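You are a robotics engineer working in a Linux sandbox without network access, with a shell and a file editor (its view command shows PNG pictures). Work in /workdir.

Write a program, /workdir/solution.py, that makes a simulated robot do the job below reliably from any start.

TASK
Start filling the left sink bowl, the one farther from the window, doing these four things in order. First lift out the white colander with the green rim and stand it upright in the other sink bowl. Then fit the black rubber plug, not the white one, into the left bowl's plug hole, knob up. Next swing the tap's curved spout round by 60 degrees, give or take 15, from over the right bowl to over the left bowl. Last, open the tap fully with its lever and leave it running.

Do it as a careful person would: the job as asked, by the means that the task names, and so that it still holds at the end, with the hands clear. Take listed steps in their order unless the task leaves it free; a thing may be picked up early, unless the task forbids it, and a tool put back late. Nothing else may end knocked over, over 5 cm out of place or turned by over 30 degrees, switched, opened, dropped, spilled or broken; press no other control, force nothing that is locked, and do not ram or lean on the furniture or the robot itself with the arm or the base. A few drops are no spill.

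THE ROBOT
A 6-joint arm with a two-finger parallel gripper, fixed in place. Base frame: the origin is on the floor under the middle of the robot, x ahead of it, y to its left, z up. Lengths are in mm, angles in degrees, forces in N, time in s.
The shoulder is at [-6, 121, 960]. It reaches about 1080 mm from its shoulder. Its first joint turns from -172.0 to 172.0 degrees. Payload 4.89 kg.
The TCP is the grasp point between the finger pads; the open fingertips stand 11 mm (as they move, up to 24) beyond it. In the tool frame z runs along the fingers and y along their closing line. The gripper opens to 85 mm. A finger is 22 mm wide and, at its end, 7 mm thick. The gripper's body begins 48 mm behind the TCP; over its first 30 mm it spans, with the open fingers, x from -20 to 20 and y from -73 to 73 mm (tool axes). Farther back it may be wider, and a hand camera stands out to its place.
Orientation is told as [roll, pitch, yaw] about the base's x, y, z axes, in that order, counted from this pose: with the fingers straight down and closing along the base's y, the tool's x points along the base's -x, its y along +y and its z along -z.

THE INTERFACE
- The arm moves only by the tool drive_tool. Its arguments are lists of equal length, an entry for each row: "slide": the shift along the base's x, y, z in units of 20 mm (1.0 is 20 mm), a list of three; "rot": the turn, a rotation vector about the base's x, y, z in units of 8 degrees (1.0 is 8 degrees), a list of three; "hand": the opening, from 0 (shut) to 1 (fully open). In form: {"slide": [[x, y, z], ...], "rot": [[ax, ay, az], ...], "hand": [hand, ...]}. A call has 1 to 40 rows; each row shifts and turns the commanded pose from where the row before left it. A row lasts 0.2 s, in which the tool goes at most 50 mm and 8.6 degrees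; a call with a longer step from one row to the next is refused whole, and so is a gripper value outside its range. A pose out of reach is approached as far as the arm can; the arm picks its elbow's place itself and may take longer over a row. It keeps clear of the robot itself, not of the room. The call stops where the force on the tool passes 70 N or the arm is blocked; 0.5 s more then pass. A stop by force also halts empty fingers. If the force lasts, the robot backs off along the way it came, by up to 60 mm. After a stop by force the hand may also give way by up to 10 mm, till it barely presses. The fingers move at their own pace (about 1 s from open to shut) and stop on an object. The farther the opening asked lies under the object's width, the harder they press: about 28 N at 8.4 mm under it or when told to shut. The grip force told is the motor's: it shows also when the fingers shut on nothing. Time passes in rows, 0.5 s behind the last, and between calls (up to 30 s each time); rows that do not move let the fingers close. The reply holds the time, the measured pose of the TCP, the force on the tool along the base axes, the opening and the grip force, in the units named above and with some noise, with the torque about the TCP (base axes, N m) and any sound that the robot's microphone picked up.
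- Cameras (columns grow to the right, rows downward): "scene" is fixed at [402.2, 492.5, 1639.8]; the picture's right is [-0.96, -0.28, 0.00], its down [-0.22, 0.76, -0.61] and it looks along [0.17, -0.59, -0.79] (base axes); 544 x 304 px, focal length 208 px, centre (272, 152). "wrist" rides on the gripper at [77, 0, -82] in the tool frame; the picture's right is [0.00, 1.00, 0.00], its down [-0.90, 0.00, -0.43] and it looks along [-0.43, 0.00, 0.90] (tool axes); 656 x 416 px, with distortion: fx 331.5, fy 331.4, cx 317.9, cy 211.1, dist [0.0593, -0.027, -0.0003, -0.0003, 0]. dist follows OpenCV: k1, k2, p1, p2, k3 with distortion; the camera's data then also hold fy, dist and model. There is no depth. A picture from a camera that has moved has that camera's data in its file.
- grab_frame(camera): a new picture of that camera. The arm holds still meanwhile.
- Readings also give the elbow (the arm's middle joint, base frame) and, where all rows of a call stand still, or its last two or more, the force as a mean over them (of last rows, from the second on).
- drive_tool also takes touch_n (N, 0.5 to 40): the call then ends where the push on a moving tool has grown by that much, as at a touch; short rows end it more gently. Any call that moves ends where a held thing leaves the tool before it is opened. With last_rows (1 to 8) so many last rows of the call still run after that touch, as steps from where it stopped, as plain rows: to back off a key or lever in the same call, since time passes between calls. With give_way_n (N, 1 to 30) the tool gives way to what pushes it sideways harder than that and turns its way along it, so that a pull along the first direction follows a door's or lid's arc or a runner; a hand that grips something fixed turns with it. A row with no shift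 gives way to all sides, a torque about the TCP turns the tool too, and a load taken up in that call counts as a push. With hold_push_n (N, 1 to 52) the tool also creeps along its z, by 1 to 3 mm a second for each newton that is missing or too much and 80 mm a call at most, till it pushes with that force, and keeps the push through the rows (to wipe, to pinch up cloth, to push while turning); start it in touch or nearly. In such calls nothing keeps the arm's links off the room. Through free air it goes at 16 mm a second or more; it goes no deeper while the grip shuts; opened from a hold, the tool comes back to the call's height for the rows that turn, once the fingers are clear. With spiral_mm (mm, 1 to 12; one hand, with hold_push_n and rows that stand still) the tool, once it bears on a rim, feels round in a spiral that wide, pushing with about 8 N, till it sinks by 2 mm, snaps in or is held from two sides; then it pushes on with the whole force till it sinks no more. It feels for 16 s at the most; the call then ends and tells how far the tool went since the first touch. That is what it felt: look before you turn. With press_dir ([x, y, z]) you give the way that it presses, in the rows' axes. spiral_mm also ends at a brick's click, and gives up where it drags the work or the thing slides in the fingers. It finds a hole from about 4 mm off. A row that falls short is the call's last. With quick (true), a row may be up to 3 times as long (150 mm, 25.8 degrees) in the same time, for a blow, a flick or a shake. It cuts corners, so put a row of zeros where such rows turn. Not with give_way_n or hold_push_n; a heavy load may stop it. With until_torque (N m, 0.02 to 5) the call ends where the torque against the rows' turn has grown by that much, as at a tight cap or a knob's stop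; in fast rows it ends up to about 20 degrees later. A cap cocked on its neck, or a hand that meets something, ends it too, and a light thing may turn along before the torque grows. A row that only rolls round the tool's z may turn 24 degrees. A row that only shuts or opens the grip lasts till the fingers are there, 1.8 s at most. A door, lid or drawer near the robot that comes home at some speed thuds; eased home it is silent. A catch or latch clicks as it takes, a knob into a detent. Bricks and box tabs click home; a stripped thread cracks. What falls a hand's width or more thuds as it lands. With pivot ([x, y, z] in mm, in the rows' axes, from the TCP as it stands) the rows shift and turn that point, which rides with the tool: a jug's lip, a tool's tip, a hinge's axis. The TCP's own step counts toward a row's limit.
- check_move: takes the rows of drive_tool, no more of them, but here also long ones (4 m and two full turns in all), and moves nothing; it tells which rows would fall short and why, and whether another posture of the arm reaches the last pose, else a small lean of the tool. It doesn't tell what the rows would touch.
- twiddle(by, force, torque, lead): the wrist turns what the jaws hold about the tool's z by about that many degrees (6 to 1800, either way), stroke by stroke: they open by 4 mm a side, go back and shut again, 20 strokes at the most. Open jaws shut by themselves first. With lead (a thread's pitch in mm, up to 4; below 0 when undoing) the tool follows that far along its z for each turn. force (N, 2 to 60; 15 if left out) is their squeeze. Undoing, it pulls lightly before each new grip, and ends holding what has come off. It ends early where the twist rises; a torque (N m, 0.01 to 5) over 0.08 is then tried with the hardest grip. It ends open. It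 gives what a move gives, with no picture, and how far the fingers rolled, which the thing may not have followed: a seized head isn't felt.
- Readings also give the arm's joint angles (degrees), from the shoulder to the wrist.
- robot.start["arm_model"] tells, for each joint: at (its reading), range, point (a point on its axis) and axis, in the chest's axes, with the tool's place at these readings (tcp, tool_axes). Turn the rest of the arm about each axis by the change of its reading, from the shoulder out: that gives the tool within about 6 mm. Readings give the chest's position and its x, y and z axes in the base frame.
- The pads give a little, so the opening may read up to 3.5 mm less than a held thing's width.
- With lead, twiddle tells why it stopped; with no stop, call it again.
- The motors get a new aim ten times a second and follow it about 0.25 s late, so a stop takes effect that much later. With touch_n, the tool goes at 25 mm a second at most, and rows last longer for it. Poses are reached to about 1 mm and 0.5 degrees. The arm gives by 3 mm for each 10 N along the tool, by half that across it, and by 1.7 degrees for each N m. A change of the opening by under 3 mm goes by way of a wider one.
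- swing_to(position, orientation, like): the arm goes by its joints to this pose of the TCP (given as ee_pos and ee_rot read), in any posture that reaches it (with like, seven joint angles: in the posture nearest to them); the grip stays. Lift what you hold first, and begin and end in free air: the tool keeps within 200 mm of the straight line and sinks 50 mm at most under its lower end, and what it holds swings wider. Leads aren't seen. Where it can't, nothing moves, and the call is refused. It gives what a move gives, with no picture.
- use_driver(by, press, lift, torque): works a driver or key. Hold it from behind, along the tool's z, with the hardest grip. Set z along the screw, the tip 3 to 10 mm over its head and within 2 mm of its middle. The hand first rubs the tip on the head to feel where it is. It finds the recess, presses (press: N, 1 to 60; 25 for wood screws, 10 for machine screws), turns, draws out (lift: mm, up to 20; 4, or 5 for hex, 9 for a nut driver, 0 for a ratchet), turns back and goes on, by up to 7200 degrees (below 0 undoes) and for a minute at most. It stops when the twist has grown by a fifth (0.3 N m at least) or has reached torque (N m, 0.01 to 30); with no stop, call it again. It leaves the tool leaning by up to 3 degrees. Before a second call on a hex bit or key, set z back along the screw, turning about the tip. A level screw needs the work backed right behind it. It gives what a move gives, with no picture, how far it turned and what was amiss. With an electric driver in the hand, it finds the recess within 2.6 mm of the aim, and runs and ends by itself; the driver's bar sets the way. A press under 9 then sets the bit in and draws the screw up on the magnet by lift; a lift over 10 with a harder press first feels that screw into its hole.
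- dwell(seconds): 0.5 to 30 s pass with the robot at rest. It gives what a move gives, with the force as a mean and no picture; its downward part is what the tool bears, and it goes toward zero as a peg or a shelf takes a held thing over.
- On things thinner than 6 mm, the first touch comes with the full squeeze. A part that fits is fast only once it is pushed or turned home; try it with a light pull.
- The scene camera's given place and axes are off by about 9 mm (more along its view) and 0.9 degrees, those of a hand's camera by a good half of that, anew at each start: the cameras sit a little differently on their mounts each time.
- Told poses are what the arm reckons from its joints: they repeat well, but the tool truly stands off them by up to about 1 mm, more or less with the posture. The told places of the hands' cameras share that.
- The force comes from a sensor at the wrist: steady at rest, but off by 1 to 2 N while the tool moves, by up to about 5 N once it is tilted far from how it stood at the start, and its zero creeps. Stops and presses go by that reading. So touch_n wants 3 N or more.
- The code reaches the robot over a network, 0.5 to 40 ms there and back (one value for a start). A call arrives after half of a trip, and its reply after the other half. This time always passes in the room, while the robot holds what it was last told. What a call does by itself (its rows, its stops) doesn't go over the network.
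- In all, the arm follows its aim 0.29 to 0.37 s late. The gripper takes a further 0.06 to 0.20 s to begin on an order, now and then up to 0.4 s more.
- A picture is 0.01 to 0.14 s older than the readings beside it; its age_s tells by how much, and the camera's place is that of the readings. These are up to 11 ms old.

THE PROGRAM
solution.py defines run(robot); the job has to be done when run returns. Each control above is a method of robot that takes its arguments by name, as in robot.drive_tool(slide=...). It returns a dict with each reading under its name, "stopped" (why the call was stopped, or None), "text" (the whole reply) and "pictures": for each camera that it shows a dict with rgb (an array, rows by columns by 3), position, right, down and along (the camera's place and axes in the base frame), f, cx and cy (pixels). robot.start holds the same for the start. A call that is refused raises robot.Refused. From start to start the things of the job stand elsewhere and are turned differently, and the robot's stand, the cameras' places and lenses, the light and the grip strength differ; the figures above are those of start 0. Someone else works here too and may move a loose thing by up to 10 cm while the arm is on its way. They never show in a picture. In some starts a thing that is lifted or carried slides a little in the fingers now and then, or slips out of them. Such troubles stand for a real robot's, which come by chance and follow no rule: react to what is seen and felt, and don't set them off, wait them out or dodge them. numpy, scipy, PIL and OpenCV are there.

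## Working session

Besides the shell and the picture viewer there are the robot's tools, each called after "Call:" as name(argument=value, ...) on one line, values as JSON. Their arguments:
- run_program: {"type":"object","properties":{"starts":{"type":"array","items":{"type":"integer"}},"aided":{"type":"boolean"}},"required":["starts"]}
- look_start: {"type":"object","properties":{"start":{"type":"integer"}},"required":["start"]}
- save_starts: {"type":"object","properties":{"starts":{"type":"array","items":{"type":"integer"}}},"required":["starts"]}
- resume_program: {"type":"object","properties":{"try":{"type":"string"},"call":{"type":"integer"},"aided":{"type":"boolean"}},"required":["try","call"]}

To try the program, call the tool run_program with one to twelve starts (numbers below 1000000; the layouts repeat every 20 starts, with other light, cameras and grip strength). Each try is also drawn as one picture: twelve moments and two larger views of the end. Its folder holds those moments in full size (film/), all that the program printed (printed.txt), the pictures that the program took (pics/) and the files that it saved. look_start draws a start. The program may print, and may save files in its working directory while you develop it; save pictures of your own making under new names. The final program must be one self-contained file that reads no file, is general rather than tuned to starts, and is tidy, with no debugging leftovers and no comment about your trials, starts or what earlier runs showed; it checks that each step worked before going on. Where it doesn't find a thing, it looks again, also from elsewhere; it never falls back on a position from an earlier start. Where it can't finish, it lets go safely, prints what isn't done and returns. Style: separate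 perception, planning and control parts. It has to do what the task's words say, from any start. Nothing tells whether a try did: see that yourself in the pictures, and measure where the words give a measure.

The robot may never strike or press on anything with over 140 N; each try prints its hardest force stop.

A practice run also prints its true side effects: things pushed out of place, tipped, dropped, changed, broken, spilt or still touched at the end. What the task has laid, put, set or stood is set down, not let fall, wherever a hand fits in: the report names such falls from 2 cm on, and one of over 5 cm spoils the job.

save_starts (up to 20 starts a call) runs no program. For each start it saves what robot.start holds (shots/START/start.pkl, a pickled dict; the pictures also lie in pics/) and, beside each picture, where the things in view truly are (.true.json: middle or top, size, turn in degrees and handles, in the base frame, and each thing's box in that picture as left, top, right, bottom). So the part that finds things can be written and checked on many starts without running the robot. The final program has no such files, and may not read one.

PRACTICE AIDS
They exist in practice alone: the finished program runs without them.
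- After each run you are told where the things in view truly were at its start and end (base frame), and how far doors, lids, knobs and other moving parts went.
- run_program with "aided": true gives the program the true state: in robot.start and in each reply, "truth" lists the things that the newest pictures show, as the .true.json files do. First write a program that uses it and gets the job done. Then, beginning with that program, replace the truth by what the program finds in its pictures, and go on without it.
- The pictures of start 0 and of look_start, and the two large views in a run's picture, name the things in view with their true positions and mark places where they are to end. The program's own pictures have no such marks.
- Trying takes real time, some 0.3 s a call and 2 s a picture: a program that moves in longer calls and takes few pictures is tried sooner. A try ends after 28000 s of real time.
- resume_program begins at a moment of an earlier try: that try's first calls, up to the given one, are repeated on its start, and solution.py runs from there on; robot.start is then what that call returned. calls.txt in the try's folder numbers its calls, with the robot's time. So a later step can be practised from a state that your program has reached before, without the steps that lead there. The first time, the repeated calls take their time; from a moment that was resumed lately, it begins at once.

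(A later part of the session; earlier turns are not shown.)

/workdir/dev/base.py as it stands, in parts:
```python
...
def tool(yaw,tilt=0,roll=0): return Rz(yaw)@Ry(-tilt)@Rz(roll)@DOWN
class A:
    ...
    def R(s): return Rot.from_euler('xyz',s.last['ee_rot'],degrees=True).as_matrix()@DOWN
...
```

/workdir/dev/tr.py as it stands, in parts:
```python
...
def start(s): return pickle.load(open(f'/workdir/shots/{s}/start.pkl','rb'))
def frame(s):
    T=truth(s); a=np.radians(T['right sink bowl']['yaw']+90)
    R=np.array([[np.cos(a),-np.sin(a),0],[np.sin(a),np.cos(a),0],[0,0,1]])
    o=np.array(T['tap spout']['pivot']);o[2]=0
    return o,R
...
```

View /workdir/dev/b.png

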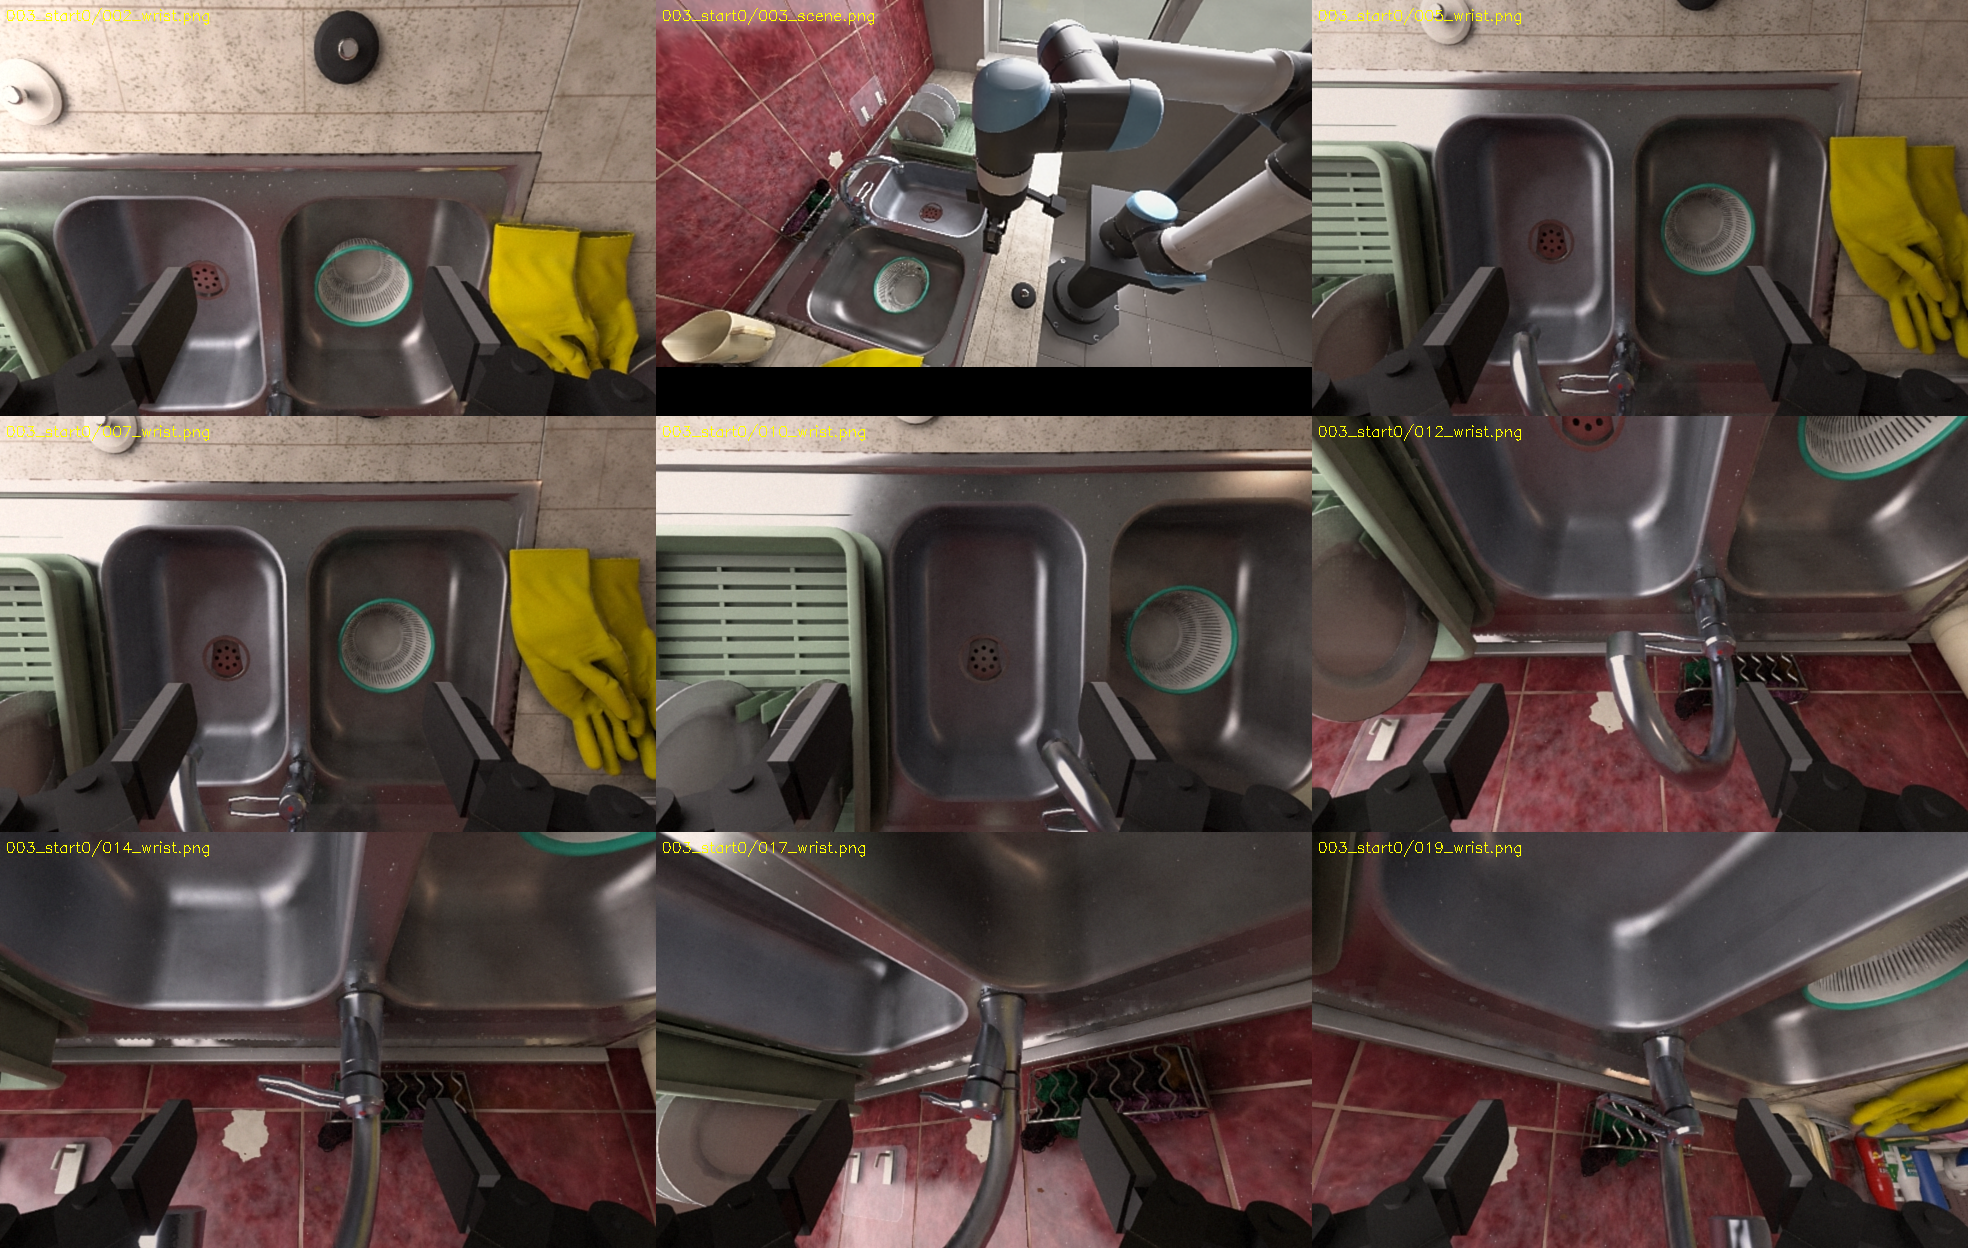

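View /workdir/dev/a.png

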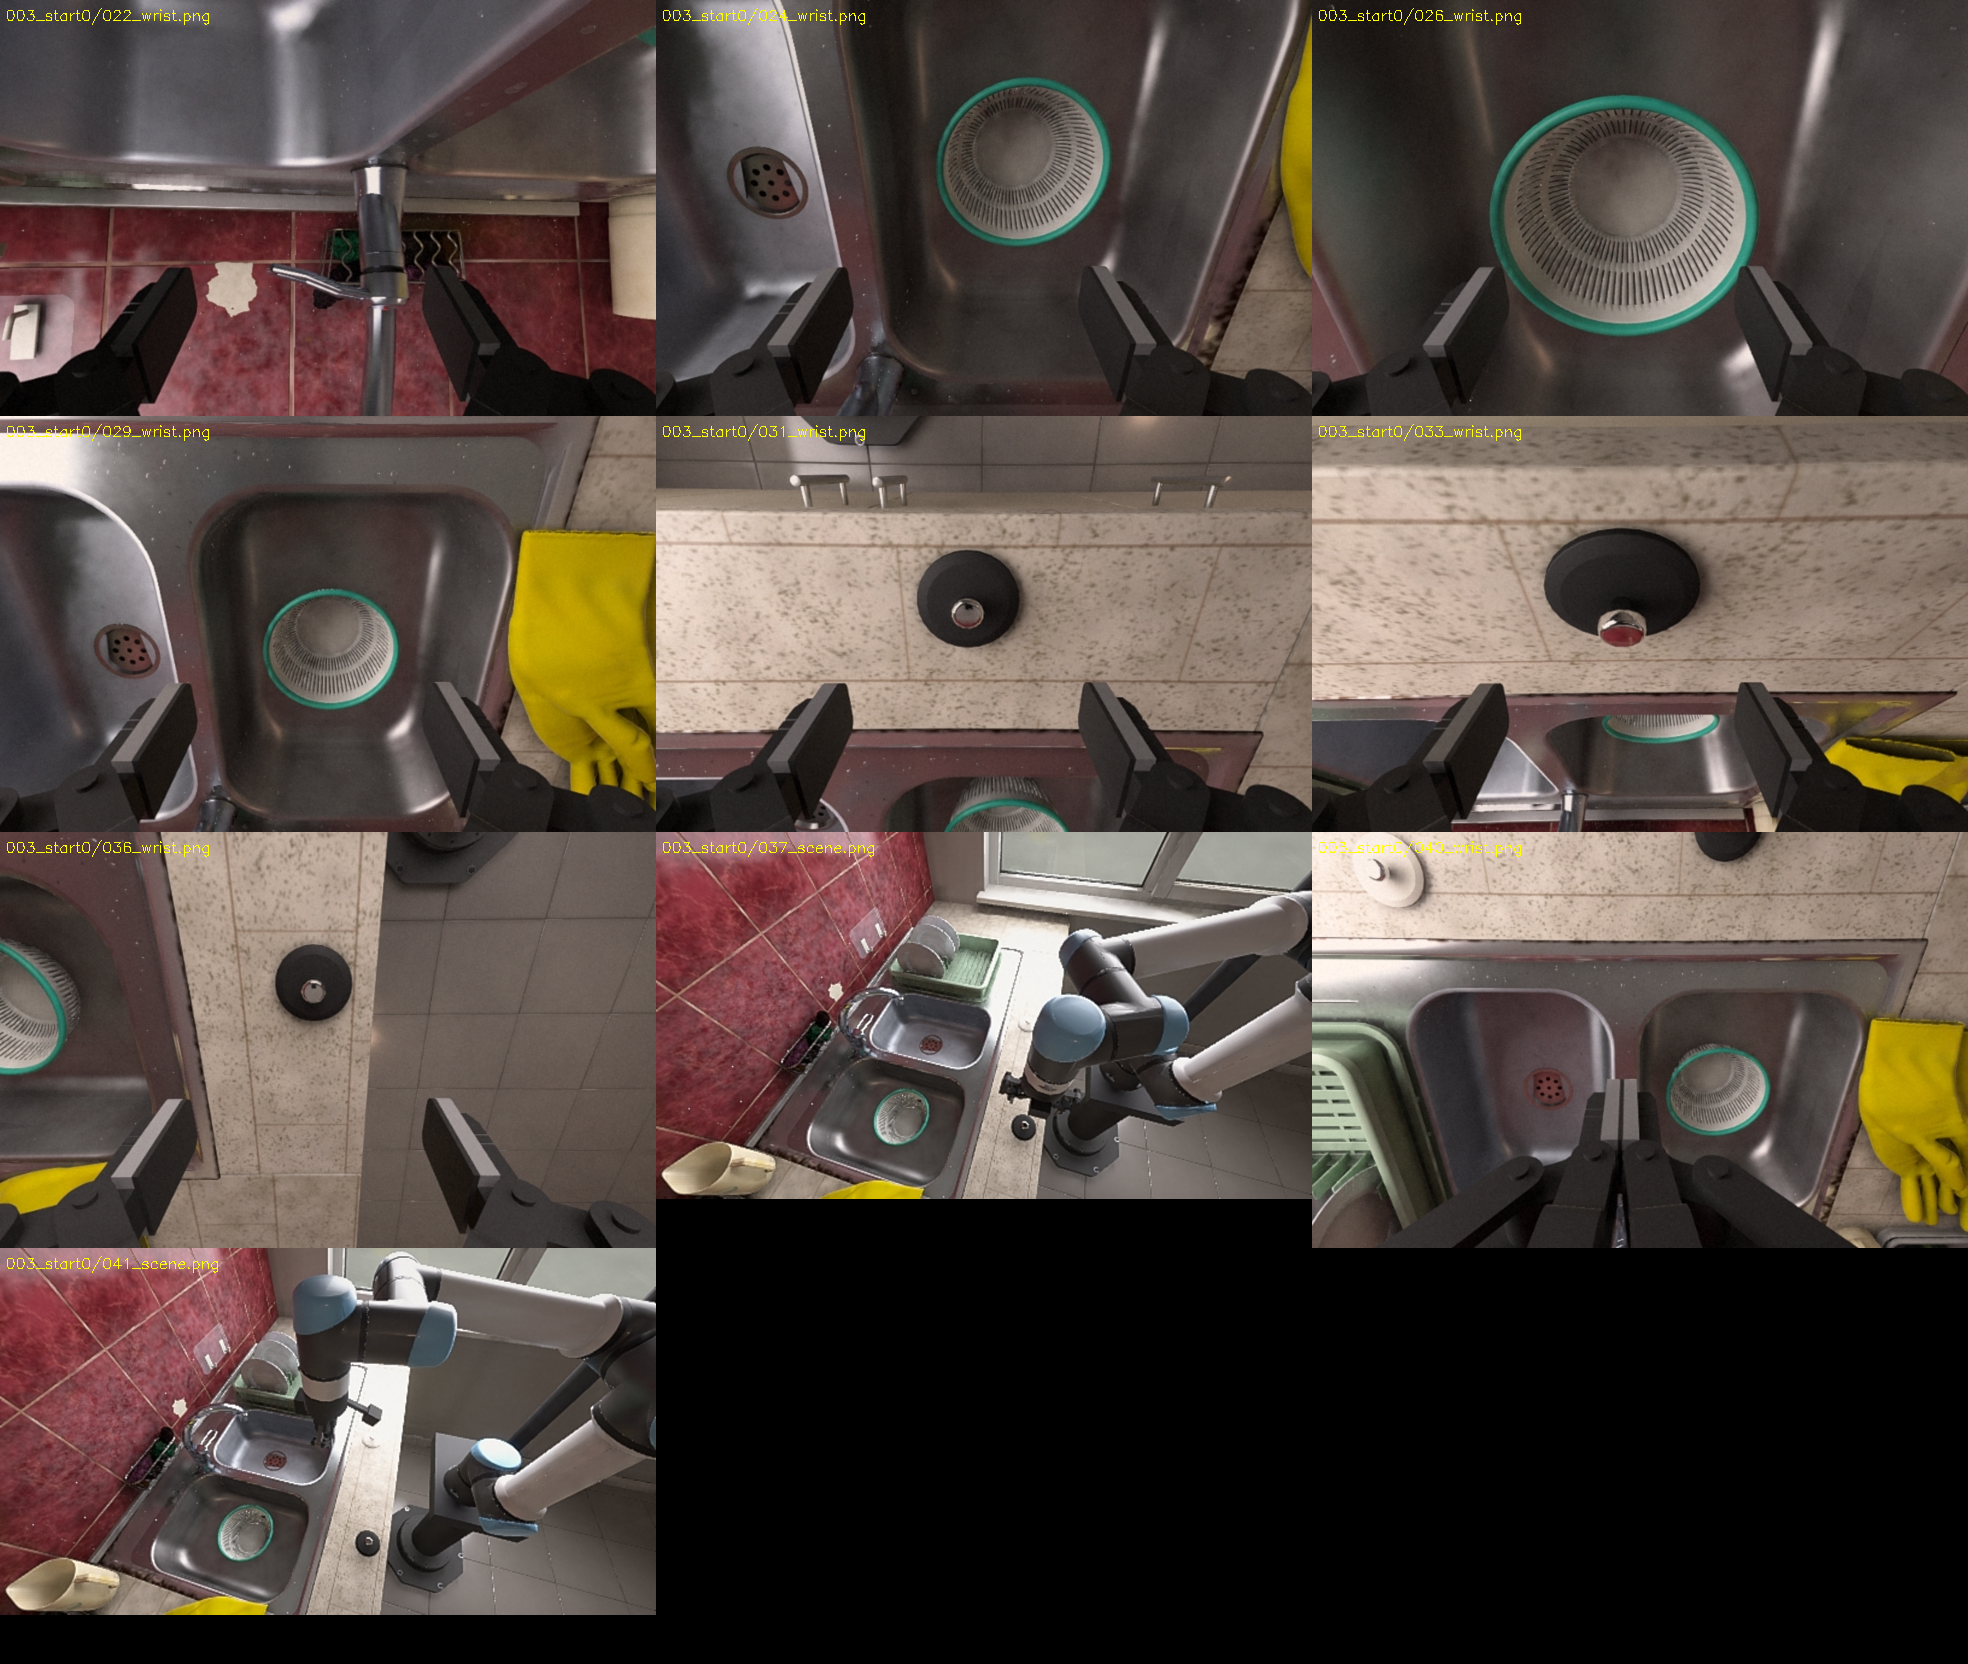

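```bash
cd /workdir; cat > dev/vis.py <<'E'
import numpy as np, cv2, pickle
from scipy.spatial.transform import Rotation as Rot
from scipy.optimize import least_squares
class View:
    def __init__(s,pic,mount=np.zeros(6)):
        s.pic=pic; s.rgb=pic['rgb']
        s.K=np.array([[pic['f'],0,pic['cx']],[0,pic.get('fy',pic['f']),pic['cy']],[0,0,1.]])
        s.dist=np.array(pic.get('dist',np.zeros(5)),float)
        s.R0=Rot.from_matrix(np.column_stack([pic['right'],pic['down'],pic['along']])).as_matrix()
        s.p0=np.array(pic['position'],float)
        s.set(mount)
    def set(s,m):
        s.R=s.R0@Rot.from_rotvec(m[3:],degrees=True).as_matrix(); s.p=s.p0+s.R0@m[:3]
    def project(s,P):
        q=(np.asarray(P,float)-s.p)@s.R
        z=np.maximum(q[...,2],1e-3); x=q[...,0]/z; y=q[...,1]/z
        r2=np.minimum(x*x+y*y,2.0); k1,k2,p1,p2,k3=s.dist
        g=1+r2*(k1+r2*(k2+r2*k3))
        xd=x*g+2*p1*x*y+p2*(r2+2*x*x); yd=y*g+p1*(r2+2*y*y)+2*p2*x*y
        uv=np.stack([s.K[0,0]*xd+s.K[0,2],s.K[1,1]*yd+s.K[1,2]],-1)
        uv[(q[...,2]<1)|(x*x+y*y>9)]=-1e4
        return uv
    def rays(s,uv):
        n=cv2.undistortPoints(np.asarray(uv,float).reshape(-1,1,2),s.K,s.dist).reshape(-1,2)
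        return np.column_stack([n,np.ones(len(n))])@s.R.T
    def at_z(s,uv,z):
        d=s.rays(uv); return s.p+d*((z-s.p[2])/d[:,2])[:,None]
    def ortho(s,xs,ys,z):
        X,Y=np.meshgrid(xs,ys,indexing='ij')
        uv=s.project(np.stack([X,Y,np.full_like(X,z,dtype=float)],-1)).astype(np.float32)
        return cv2.remap(s.rgb,uv[...,0],uv[...,1],cv2.INTER_CUBIC)
def tri(views,uvs):
    A=np.zeros((3,3));b=np.zeros(3)
    for v,uv in zip(views,uvs):
        d=v.rays([uv])[0];d/=np.linalg.norm(d);M=np.eye(3)-np.outer(d,d);A+=M;b+=M@v.p
    P=np.linalg.solve(A,b)
    return P,[np.round(v.project(P[None])[0]-uv,1) for v,uv in zip(views,uvs)]
E
cat > dev/cal0.py <<'E'
import sys;sys.path.insert(0,'dev')
from vis import *
P=[p for p in pickle.load(open('runs/003_start0/pics.pkl','rb')) if p['cam']=='wrist']
V=[View(p) for p in P]
for i,p in enumerate(P): print(i,p['ee_pos'],p['position'],(p['R'].T@(p['position']-p['ee_pos'])).round(1))
use=[0,1,12,13,14,15]
m=np.zeros(6);z=900
xs=np.arange(330,480,1.);ys=np.arange(50,560,1.)
for it in range(3):
    for v in V:v.set(m)
    O={}
    for i in use:
        v=V[i];rgb=v.rgb; r=rgb.copy(); r[255:]=0; v.rgb=r
        O[i]=cv2.cvtColor(v.ortho(xs,ys,z),cv2.COLOR_RGB2GRAY).astype(np.float32); v.rgb=rgb
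    M=[]
    for i in use:
      for j in use:
        if j<=i: continue
        a,b=O[i],O[j];pa=[];pb=[]
        fa=cv2.GaussianBlur(a,(0,0),1)-cv2.GaussianBlur(a,(0,0),5);fb=cv2.GaussianBlur(b,(0,0),1)-cv2.GaussianBlur(b,(0,0),5)
        h=16;S=14
        for r in range(h+S,len(xs)-h-S,15):
          for c in range(h+S,len(ys)-h-S,20):
            if a[r-h:r+h+1,c-h:c+h+1].min()<60 or b[r-h-5:r+h+6,c-h-5:c+h+6].min()<60: continue
            s=cv2.matchTemplate(fb[r-h-S:r+h+S+1,c-h-S:c+h+S+1],fa[r-h:r+h+1,c-h:c+h+1],cv2.TM_CCOEFF_NORMED)
            k,l=np.unravel_index(s.argmax(),s.shape)
            if s.max()<.6 or min(k,l)==0 or max(k,l)==2*S: continue
            dk=.5*(s[k-1,l]-s[k+1,l])/(s[k-1,l]-2*s[k,l]+s[k+1,l]);dl=.5*(s[k,l-1]-s[k,l+1])/(s[k,l-1]-2*s[k,l]+s[k,l+1])
            pa.append([xs[r],ys[c],z]);pb.append([xs[r]+k-S+dk,ys[c]+l-S+dl,z])
        if pa: M.append((i,j,V[i].project(np.array(pa)),V[j].project(np.array(pb))))
    print([(i,j,len(a)) for i,j,a,b in M])
    def res(x):
        for v in V:v.set(x[:6])
        return np.concatenate([(V[i].at_z(a,x[6])-V[j].at_z(b,x[6]))[:,:2].ravel() for i,j,a,b in M])
    x0=np.r_[m,z];r=least_squares(res,x0,loss='soft_l1',f_scale=.3)
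    print(res(x0).std(),r.x.round(2),res(r.x).std());m=r.x[:6];z=r.x[6]
np.save('dev/m3.npy',m)
E
python3 dev/cal0.py
```

```text
0 [ 449.4  269.5 1200. ] [ 373.7  268.9 1280.7] [ 76.   -0.6 -80.4]
1 [ 635.6  207.3 1297.3] [ 582.3  206.7 1394.3] [ 75.6  -0.4 -80.8]
2 [ 643.2  229.3 1281. ] [ 590.4  229.  1378.7] [ 76.   -0.3 -81. ]
3 [ 700.3   30.4 1230. ] [ 656.8   29.3 1332.2] [ 75.8  -0.8 -81.2]
4 [ 700.8  100.1 1150.9] [ 594.3  100.1 1182.6] [ 76.5  -0.2 -80.6]
5 [ 739.5  159.5 1039.8] [ 628.2  159.5 1042.3] [ 76.9   0.1 -80.5]
6 [ 759.9  300.3 1039.6] [ 675.3  372.  1042.4] [ 76.7   0.3 -80.1]
7 [ 769.8   20.5 1038.9] [ 685.4  -51.7 1050.7] [ 77.2  -0.7 -80.7]
8 [760.3 119.1 980.6] [654.   99.4 954.4] [ 77.   -0.6 -80.3]
9 [ 699.6  299.8 1050.8] [ 623.   299.5 1130.6] [ 76.   -0.6 -80.3]
10 [700.  349.8 929.5] [ 624.2  349.9 1010.2] [ 75.9  -0.3 -80.6]
11 [ 600.4  328.9 1099.9] [ 524.6  328.3 1180.8] [ 75.8  -0.2 -80.9]
12 [ 365.2  303.7 1019.9] [ 289.   302.9 1100.7] [ 76.2  -0.4 -80.8]
13 [365.4 302.7 960.9] [259.1 302.4 993. ] [ 76.7  -0.5 -80.3]
14 [ 365.   303.  1099.4] [ 366.2  225.1 1179.3] [ 77.3  -1.1 -80.4]
15 [ 500.   203.2 1200. ] [ 424.1  202.6 1280.9] [ 76.   -0.3 -80.8]
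[(0, 1, 41), (0, 12, 39), (0, 13, 24), (0, 14, 30), (0, 15, 57), (1, 14, 14), (1, 15, 40), (12, 13, 16), (12, 14, 12), (13, 14, 14), (13, 15, 9), (14, 15, 18)]
4.037003034578118 [ 3.1600e+00  3.8000e+00 -7.8200e+00  6.3000e-01  1.2000e-01  2.7000e-01
  8.9966e+02] 0.24395426637414003
[(0, 1, 42), (0, 12, 38), (0, 13, 31), (0, 14, 31), (0, 15, 61), (1, 13, 6), (1, 14, 15), (1, 15, 57), (12, 13, 16), (12, 14, 12), (13, 14, 22), (13, 15, 22), (14, 15, 19)]
2.0002154958538805 [ 3.2000e+00  3.7700e+00 -7.7500e+00  6.3000e-01  1.2000e-01  2.6000e-01
  8.9957e+02] 1.9954144501556446
[(0, 1, 43), (0, 12, 38), (0, 13, 31), (0, 14, 31), (0, 15, 61), (1, 13, 6), (1, 14, 15), (1, 15, 58), (12, 13, 16), (12, 14, 12), (13, 14, 22), (13, 15, 22), (14, 15, 19)]
2.089701413220094 [ 3.2000e+00  3.7600e+00 -7.7400e+00  6.3000e-01  1.2000e-01  2.6000e-01
  8.9956e+02] 2.089470984445447
```

```bash
cd /workdir; cat > dev/ortho0.py <<'E'
import sys;sys.path.insert(0,'dev')
from vis import *
P=[p for p in pickle.load(open('runs/003_start0/pics.pkl','rb')) if p['cam']=='wrist']
m=np.load('dev/m3.npy');V=[View(p,m) for p in P]
xs=np.arange(150,-660,-1.);ys=np.arange(500,-400,-1.)
out=[]
for i in [2,3,11,15]:
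    im=V[i].ortho(xs+921,ys+206,902)[:,:,::-1].copy()
    im=(255*(im/255.)**.7).astype(np.uint8)
    for x in range(-600,151,50):
        for y in range(-350,501,50):
            cv2.circle(im,(500-y,150-x),1,(0,255,0),-1)
        cv2.putText(im,str(x),(0,150-x),0,.4,(0,255,0))
    for y in range(-350,501,50): cv2.putText(im,str(y),(500-y-10,10),0,.4,(0,255,0))
    out.append(im)
cv2.imwrite('dev/a.png',np.vstack([np.hstack(out[:2]),np.hstack(out[2:])]))
E
python3 dev/ortho0.py
```

```text
(no output)
```

View /workdir/dev/a.png

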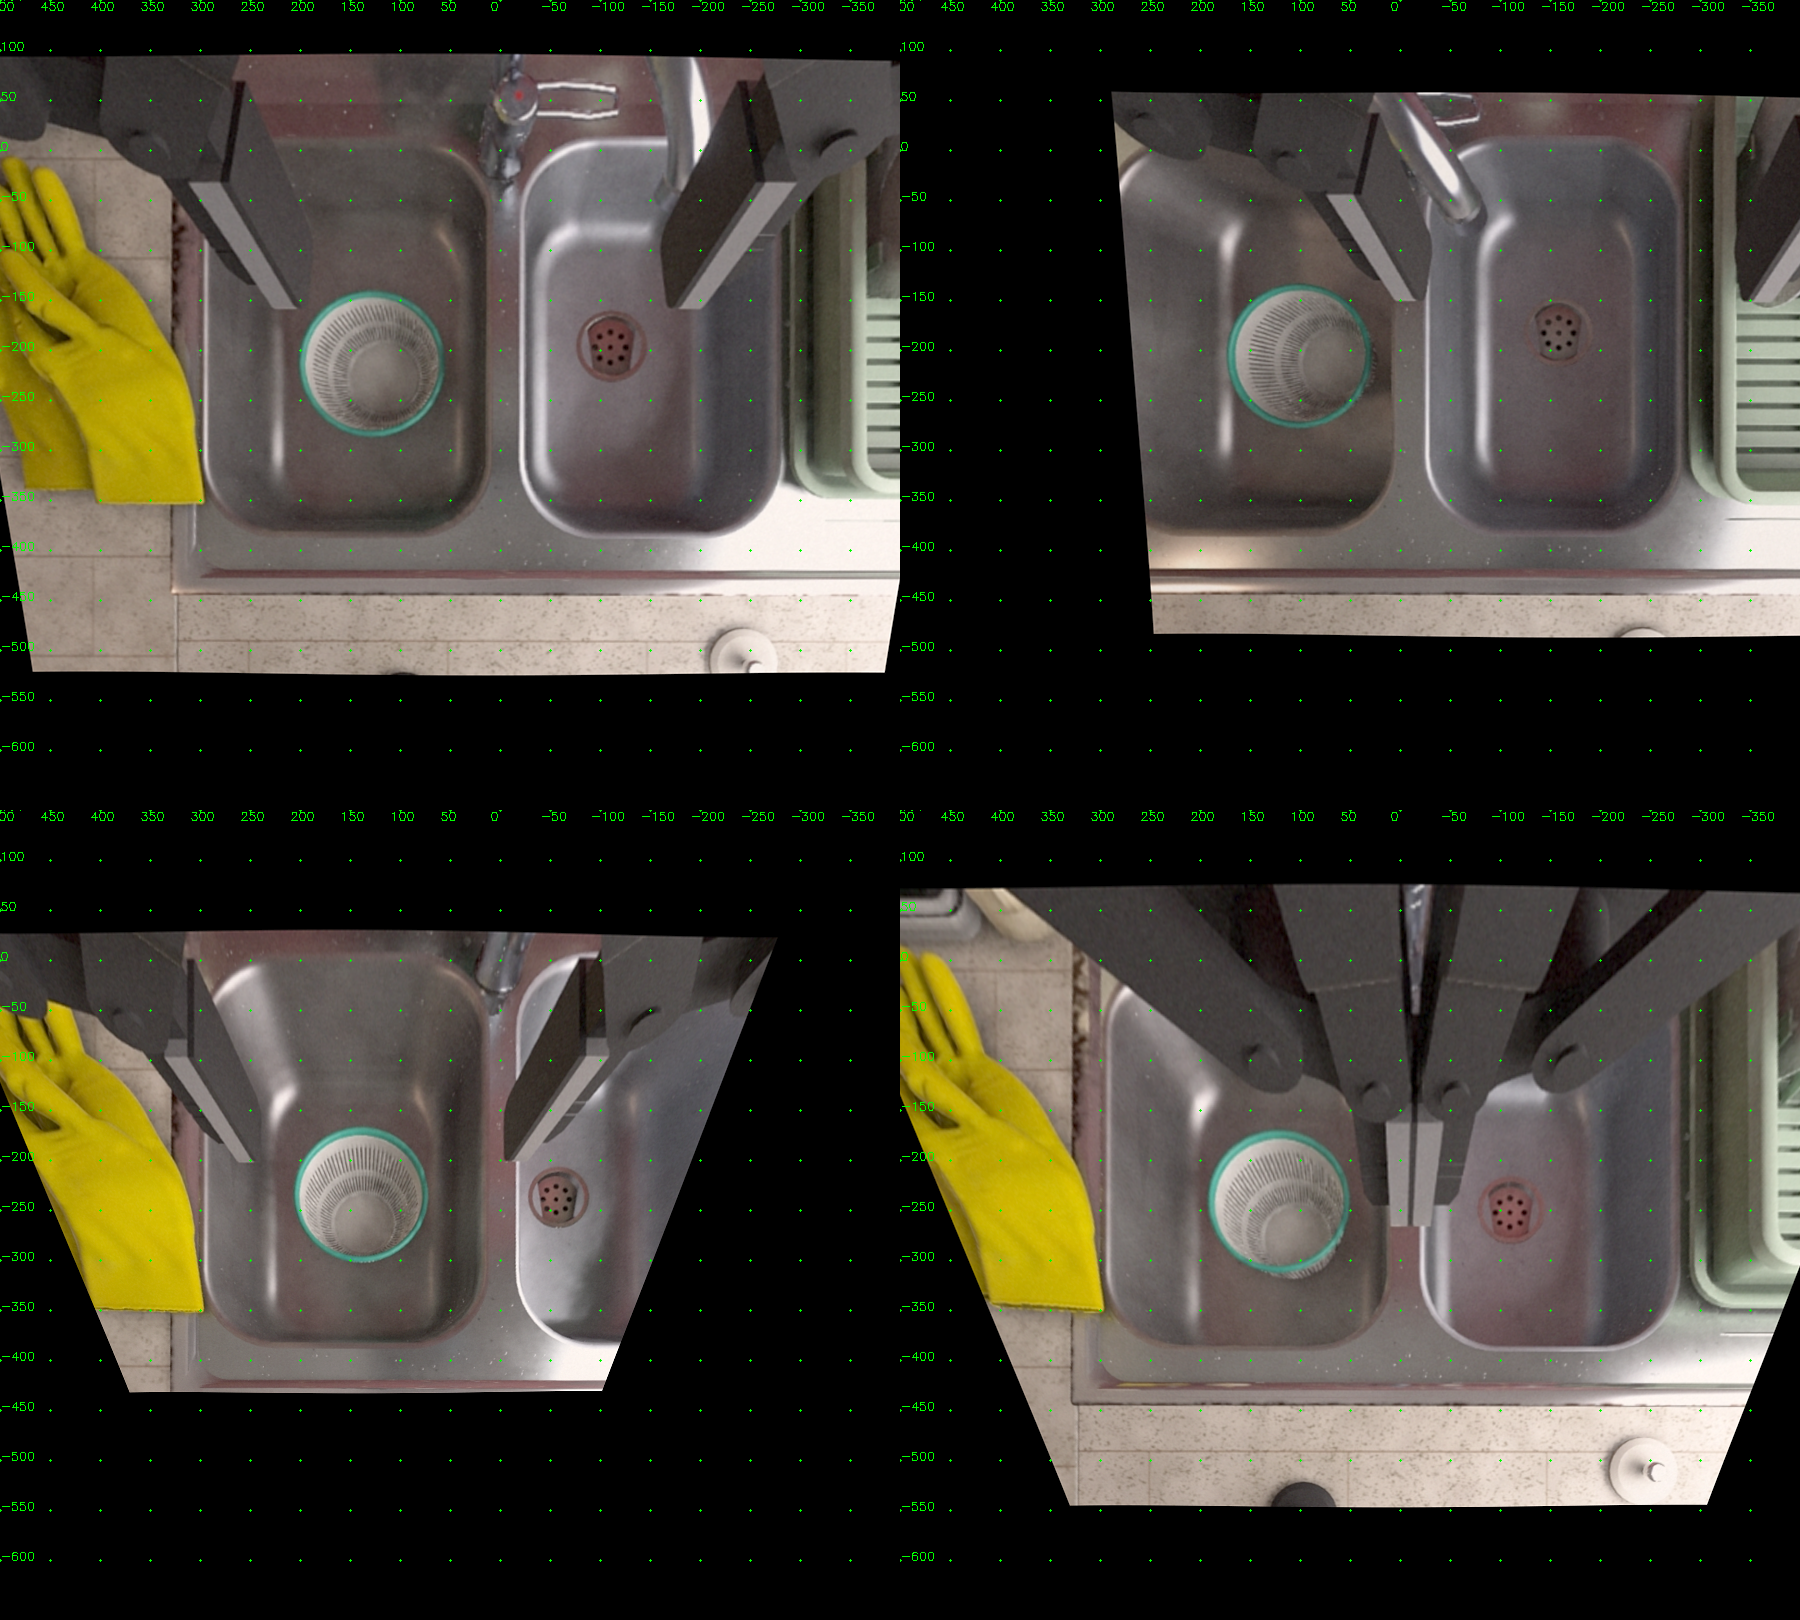

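```bash
cd /workdir; cat > dev/tap0.py <<'E'
import sys;sys.path.insert(0,'dev')
from vis import *
P=[p for p in pickle.load(open('runs/003_start0/pics.pkl','rb')) if p['cam']=='wrist']
m=np.load('dev/m3.npy');V=[View(p,m) for p in P]
o=np.array([921,206,0])
def T(name,d):
    p,r=tri([V[i] for i in d],[np.array(u,float) for u in d.values()]);print(name,(p-o).round(1),r)
T('patch',{4:(1606-1312,712-416),5:(246,1134-832),8:(233,288)})
T('drainR',{2:(227,658-416),3:(983-656,659-416),9:(769-656,183),11:(128,651-416)})
T('knob',{12:(967-656,615-416),13:(1622-1312,633-416),14:(313,992-832)})
out=[]
az=np.radians(217.4);e=np.array([np.cos(az),np.sin(az),0])
S=[(0,z) for z in range(910,1080,10)]+[(78-78*np.cos(t),1072+78*np.sin(t)) for t in np.linspace(0,np.pi,20)]
S=np.array([o+r*e+[0,0,z] for r,z in S])
for i in [2,4,5,6,7,8]:
    c=V[i].project(np.array([[900,165,1000 if i!=4 else 1040]]))[0].astype(int)
    k=3;im=cv2.copyMakeBorder(V[i].rgb[:,:,::-1],110,110,110,110,0)[c[1]:c[1]+220,c[0]:c[0]+220]
    im=cv2.resize((255*(im/255.)**.7).astype(np.uint8),None,fx=k,fy=k,interpolation=cv2.INTER_CUBIC)
    print(i,c-110)
    for Q,col in((S,(0,255,0)),(np.array([[910,115,981],[897,199,989],[821,130,1133]]),(0,255,255))):
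        for u in V[i].project(Q): cv2.circle(im,tuple(((u-c+110.5)*k).astype(int).tolist()),2,col,-1)
    out.append(im)
cv2.imwrite('dev/a.png',np.vstack([np.hstack(out[:3]),np.hstack(out[3:])]))
print(V[12].at_z([[100,512-416],[600,512-416]],900)-o,V[14].at_z([[385,10],[363,400]],900)-o)
E
python3 dev/tap0.py
```

```text
patch [ 134.9 -134.3 1011.6] [array([2.3, 0. ]), array([-1.1,  0.6]), array([-1.8, -0.6])]
drainR [-154.3 -153.2  749.8] [array([-0.5,  0.1]), array([ 0.3, -0.3]), array([0.3, 0.4]), array([ 0.2, -0.2])]
knob [-554.8   96.9  924.1] [array([ 0.3, -0.7]), array([0.5, 0.8]), array([-0.2, -0.5])]
2 [155 283]
4 [268 155]
5 [210 161]
6 [189 168]
7 [233 186]
8 [230 186]
[[-609.41160655  -26.69130192  900.        ]
 [-609.45305455  266.31926303  900.        ]] [[-608.72985123   -8.45841574  900.        ]
 [-616.5902225   424.23189922  900.        ]]
```

View /workdir/dev/a.png

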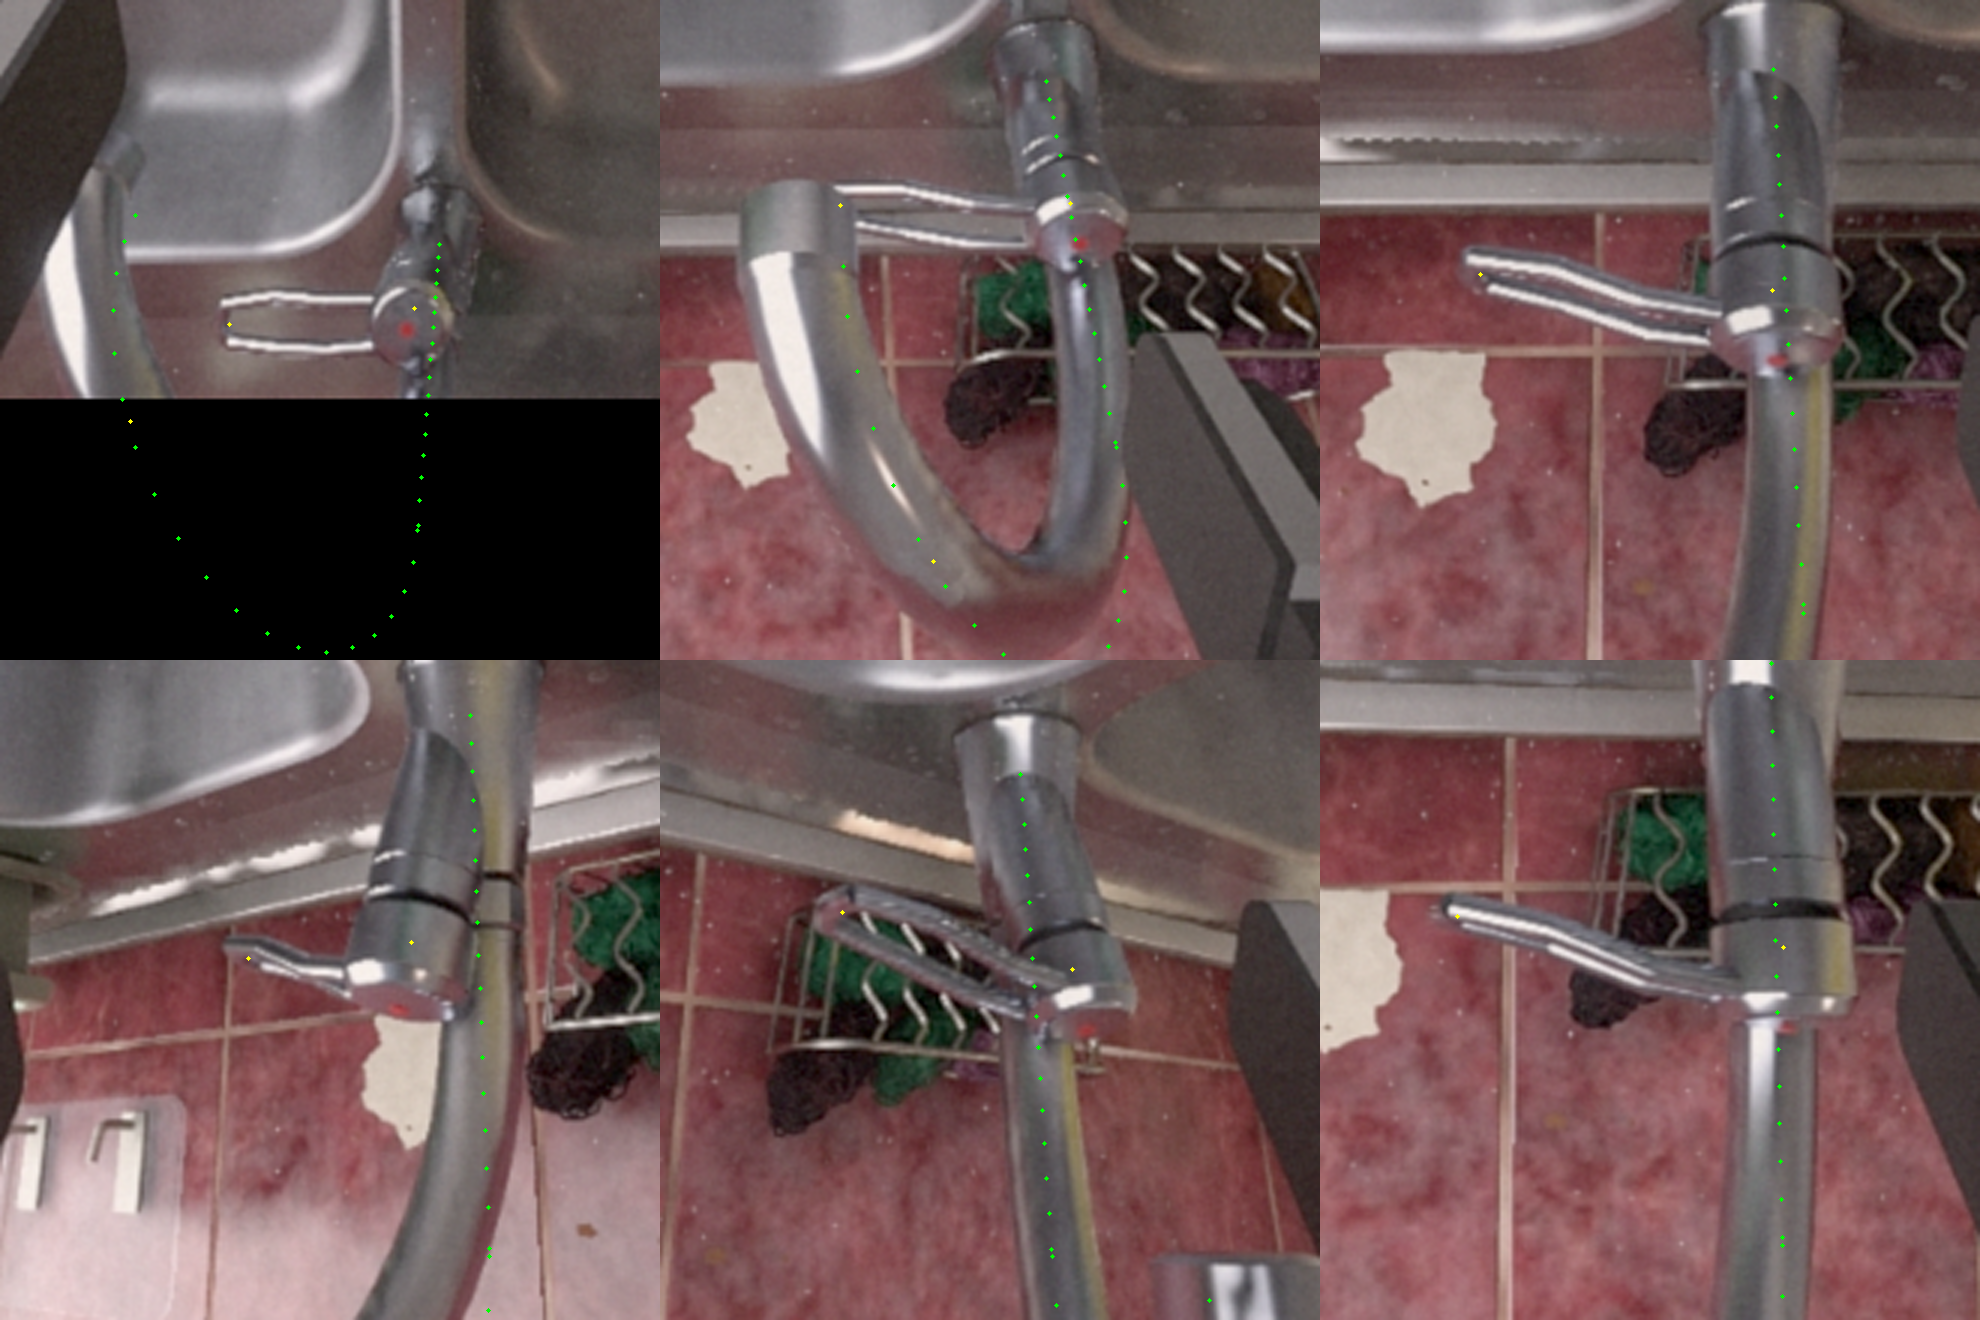

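```bash
cd /workdir; cat > dev/tap1.py <<'E'
import sys;sys.path.insert(0,'dev')
from vis import *
P=[p for p in pickle.load(open('runs/003_start0/pics.pkl','rb')) if p['cam']=='wrist']
m=np.load('dev/m3.npy');V=[View(p,m) for p in P]
o=np.array([921,206,0])
off={2:(155,283,0,0),4:(268,155,660,0),5:(210,161,1320,0),6:(189,168,0,660),7:(233,186,660,660),8:(230,186,1320,660)}
def px(i,u): a=off[i];return np.array([(u[0]-a[2])/3+a[0]-.5,(u[1]-a[3])/3+a[1]-.5])
def T(name,d,raw={}):
    d={i:px(i,u) for i,u in d.items()};d.update(raw)
    p,r=tri([V[i] for i in d],[np.array(u,float) for u in d.values()]);print(name,(p-o).round(1),r);return p-o
T('red',{2:(407,330),4:(1080,243),5:(1776,360),6:(398,1008),7:(1087,1030),8:(1786,1026)})
T('front tip',{2:(222,304),5:(1467,260),6:(230,945),7:(851,892),8:(1448,908)})
T('back tip',{2:(226,342),5:(1484,288),7:(822,912)})
T('front root',{2:(372,300),4:(1030,212),5:(1718,310),6:(348,972)})
T('back root',{2:(372,348),4:(1030,243),5:(1712,340)})
n=T('nozzle',{4:(798,205)},{3:(1052-656,744-416),1:(1527-1312,337)})
print(np.hypot(*n[:2]),np.degrees(np.arctan2(n[1],n[0]))%360)
az=np.radians(217.4);e=np.array([np.cos(az),np.sin(az),0]);nn=np.array([-e[1],e[0],0])
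for u in [(798,205),(799,260),(808,330),(835,410),(880,490),(930,560),(980,605),(1030,612),(1070,575),(1088,500),(1092,420),(1087,320)]:
    d=V[4].rays([px(4,u)])[0];t=((o-V[4].p)@nn)/(d@nn);q=V[4].p+t*d-o;print(round(q@e,1),round(q[2],1),round(t))
E
python3 dev/tap1.py
cat > dev/kin.py <<'E'
import numpy as np,pickle
from scipy.spatial.transform import Rotation as Rot
M=pickle.load(open('/workdir/shots/0/start.pkl','rb'))['arm_model']
J=[0,1,3,4,5,6]
AX=np.array(M['axis'])[J];AX/=np.linalg.norm(AX,axis=1)[:,None];PT=np.array(M['point'])[J]+[0,0,960];AT=np.array(M['at'])[J];RG=np.array(M['range'])[J]
TCP=np.array(M['tcp'])+[0,0,960];TR=np.array(M['tool_axes']).T
def fk(q):
    R=np.eye(3);t=np.zeros(3);ax=[];pt=[]
    Rs=Rot.from_rotvec(AX*(q-AT)[:,None],degrees=True).as_matrix()
    for a,p,r in zip(AX,PT,Rs):
        ax.append(R@a);pt.append(R@p+t);t=t+R@(p-r@p);R=R@r
    return R@TCP+t,R@TR,np.array(ax),np.array(pt)
def ik(p,R,q=None):
    if q is None:
        a=np.degrees(np.arctan2(p[1],p[0]-60))-12; q=np.array([a,20,80,100,90,0.])
    for i in range(60):
        t,r,ax,pt=fk(q);e=np.r_[(p-t)/300,Rot.from_matrix(R@r.T).as_rotvec()]
        if np.abs(e).max()<1e-3: return q
        Jm=np.vstack([np.cross(ax,t-pt).T/300,ax.T]);dq=np.degrees(Jm.T@np.linalg.solve(Jm@Jm.T+1e-3*np.eye(6),e))
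        q=np.clip(q+dq*min(1,20/np.abs(dq).max()),RG[:,0],RG[:,1])
    return None
E
cat > dev/reach.py <<'E'
import sys;sys.path.insert(0,'dev')
from kin import *; from tr import *; from base import tool
for s in range(20):
    o,R=frame(s);yaw=np.degrees(np.arctan2(R[1,0],R[0,0]));b=R.T@([60,0,0]-o)
    out=[]
    for name,p in dict(hole=(-154,157,785),colL=(-190,200,830),colR=(-270,-152,830),spout=(-120,55,1130),spoutup=(-150,70,1200),lever=(-15,-80,975)).items():
        P=o+R@p;az=np.degrees(np.arctan2(P[1],P[0]-60))
        for t in range(-20,80,5):
            q=ik(P,tool(yaw,t))
            if q is not None and q[2]>20: break
        out.append((name,t))
    print(s,b.round(),round(yaw),out)
E
python3 dev/reach.py
```

```text
red [ -28.8   -8.2 1008.5] [array([0.4, 0.2]), array([-0.5, -0.3]), array([-0.5, -0.5]), array([0.1, 0.5]), array([-0.1, -0.2]), array([0.7, 0.6])]
front tip [-18.5 -93.9 977.7] [array([0.6, 0.2]), array([ 0.1, -0.9]), array([-0.8,  0.6]), array([-0.3,  0.9]), array([-0.2, -0.8])]
back tip [ -2.4 -92.2 981.1] [array([0.3, 0.1]), array([-0.9, -2.3]), array([0. , 2.3])]
front root [-32.9 -24.  996.8] [array([0.5, 0.9]), array([ 0.3, -1.3]), array([-1. ,  0.7]), array([-0.3,  0.1])]
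back root [ -16.3  -23.5 1001.7] [array([ 0.7, -0.6]), array([-1.2,  0.4]), array([0.5, 0.4])]
nozzle [-136.3 -106.2 1064.4] [array([-1. ,  2.2]), array([-0.7,  1.3]), array([ 1.7, -2.4])]
172.78117474002036 217.94180944544823
173.7 1063.6 231
173.3 1078.1 222
170.1 1094.1 215
160.8 1109.2 213
145.0 1122.2 215
126.5 1132.8 221
105.8 1138.6 231
80.6 1136.0 249
53.4 1122.3 275
31.8 1097.0 303
17.0 1067.5 330
4.4 1026.1 362
0 [-861. -206.    0.] 0 [('hole', -20), ('colL', -20), ('colR', -20), ('spout', 0), ('spoutup', 5), ('lever', 0)]
1 [-979. -349.    0.] 45 [('hole', 20), ('colL', 20), ('colR', -20), ('spout', 35), ('spoutup', 40), ('lever', 35)]
2 [-879. -264.    0.] -45 [('hole', -15), ('colL', -15), ('colR', -20), ('spout', 5), ('spoutup', 10), ('lever', 5)]
3 [-829. -164.    0.] -45 [('hole', -20), ('colL', -20), ('colR', -20), ('spout', -10), ('spoutup', -5), ('lever', -10)]
4 [-928. -114.    0.] -45 [('hole', -20), ('colL', -20), ('colR', -20), ('spout', 5), ('spoutup', 10), ('lever', 10)]
5 [-911. -306.    0.] 0 [('hole', -5), ('colL', -5), ('colR', -20), ('spout', 15), ('spoutup', 20), ('lever', 15)]
6 [-911. -256.    0.] 0 [('hole', -10), ('colL', -10), ('colR', -20), ('spout', 10), ('spoutup', 15), ('lever', 10)]
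7 [-829. -164.    0.] -45 [('hole', -20), ('colL', -20), ('colR', -20), ('spout', -10), ('spoutup', -5), ('lever', -10)]
8 [-1021.  -246.     0.] -90 [('hole', 15), ('colL', 10), ('colR', -20), ('spout', 35), ('spoutup', 35), ('lever', 40)]
9 [-811. -306.    0.] 0 [('hole', -20), ('colL', -20), ('colR', -20), ('spout', 0), ('spoutup', 5), ('lever', -5)]
10 [-961. -206.    0.] 0 [('hole', -5), ('colL', -5), ('colR', -20), ('spout', 20), ('spoutup', 20), ('lever', 20)]
11 [-879. -114.    0.] -45 [('hole', -20), ('colL', -20), ('colR', -20), ('spout', 0), ('spoutup', 0), ('lever', 0)]
12 [-861. -406.    0.] 0 [('hole', 0), ('colL', 0), ('colR', -20), ('spout', 20), ('spoutup', 25), ('lever', 10)]
13 [-879. -264.    0.] -45 [('hole', -15), ('colL', -15), ('colR', -20), ('spout', 5), ('spoutup', 10), ('lever', 5)]
14 [-878. -164.    0.] -45 [('hole', -20), ('colL', -20), ('colR', -20), ('spout', 0), ('spoutup', 5), ('lever', 0)]
15 [-921. -146.    0.] -90 [('hole', -20), ('colL', -20), ('colR', -20), ('spout', 5), ('spoutup', 10), ('lever', 10)]
16 [-879. -163.    0.] -45 [('hole', -20), ('colL', -20), ('colR', -20), ('spout', 0), ('spoutup', 5), ('lever', 0)]
17 [-861. -306.    0.] 0 [('hole', -15), ('colL', -15), ('colR', -20), ('spout', 5), ('spoutup', 10), ('lever', 5)]
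18 [-921. -146.    0.] -90 [('hole', -20), ('colL', -20), ('colR', -20), ('spout', 5), ('spoutup', 10), ('lever', 10)]
19 [-811. -206.    0.] 0 [('hole', -20), ('colL', -20), ('colR', -20), ('spout', -10), ('spoutup', -5), ('lever', -10)]
```

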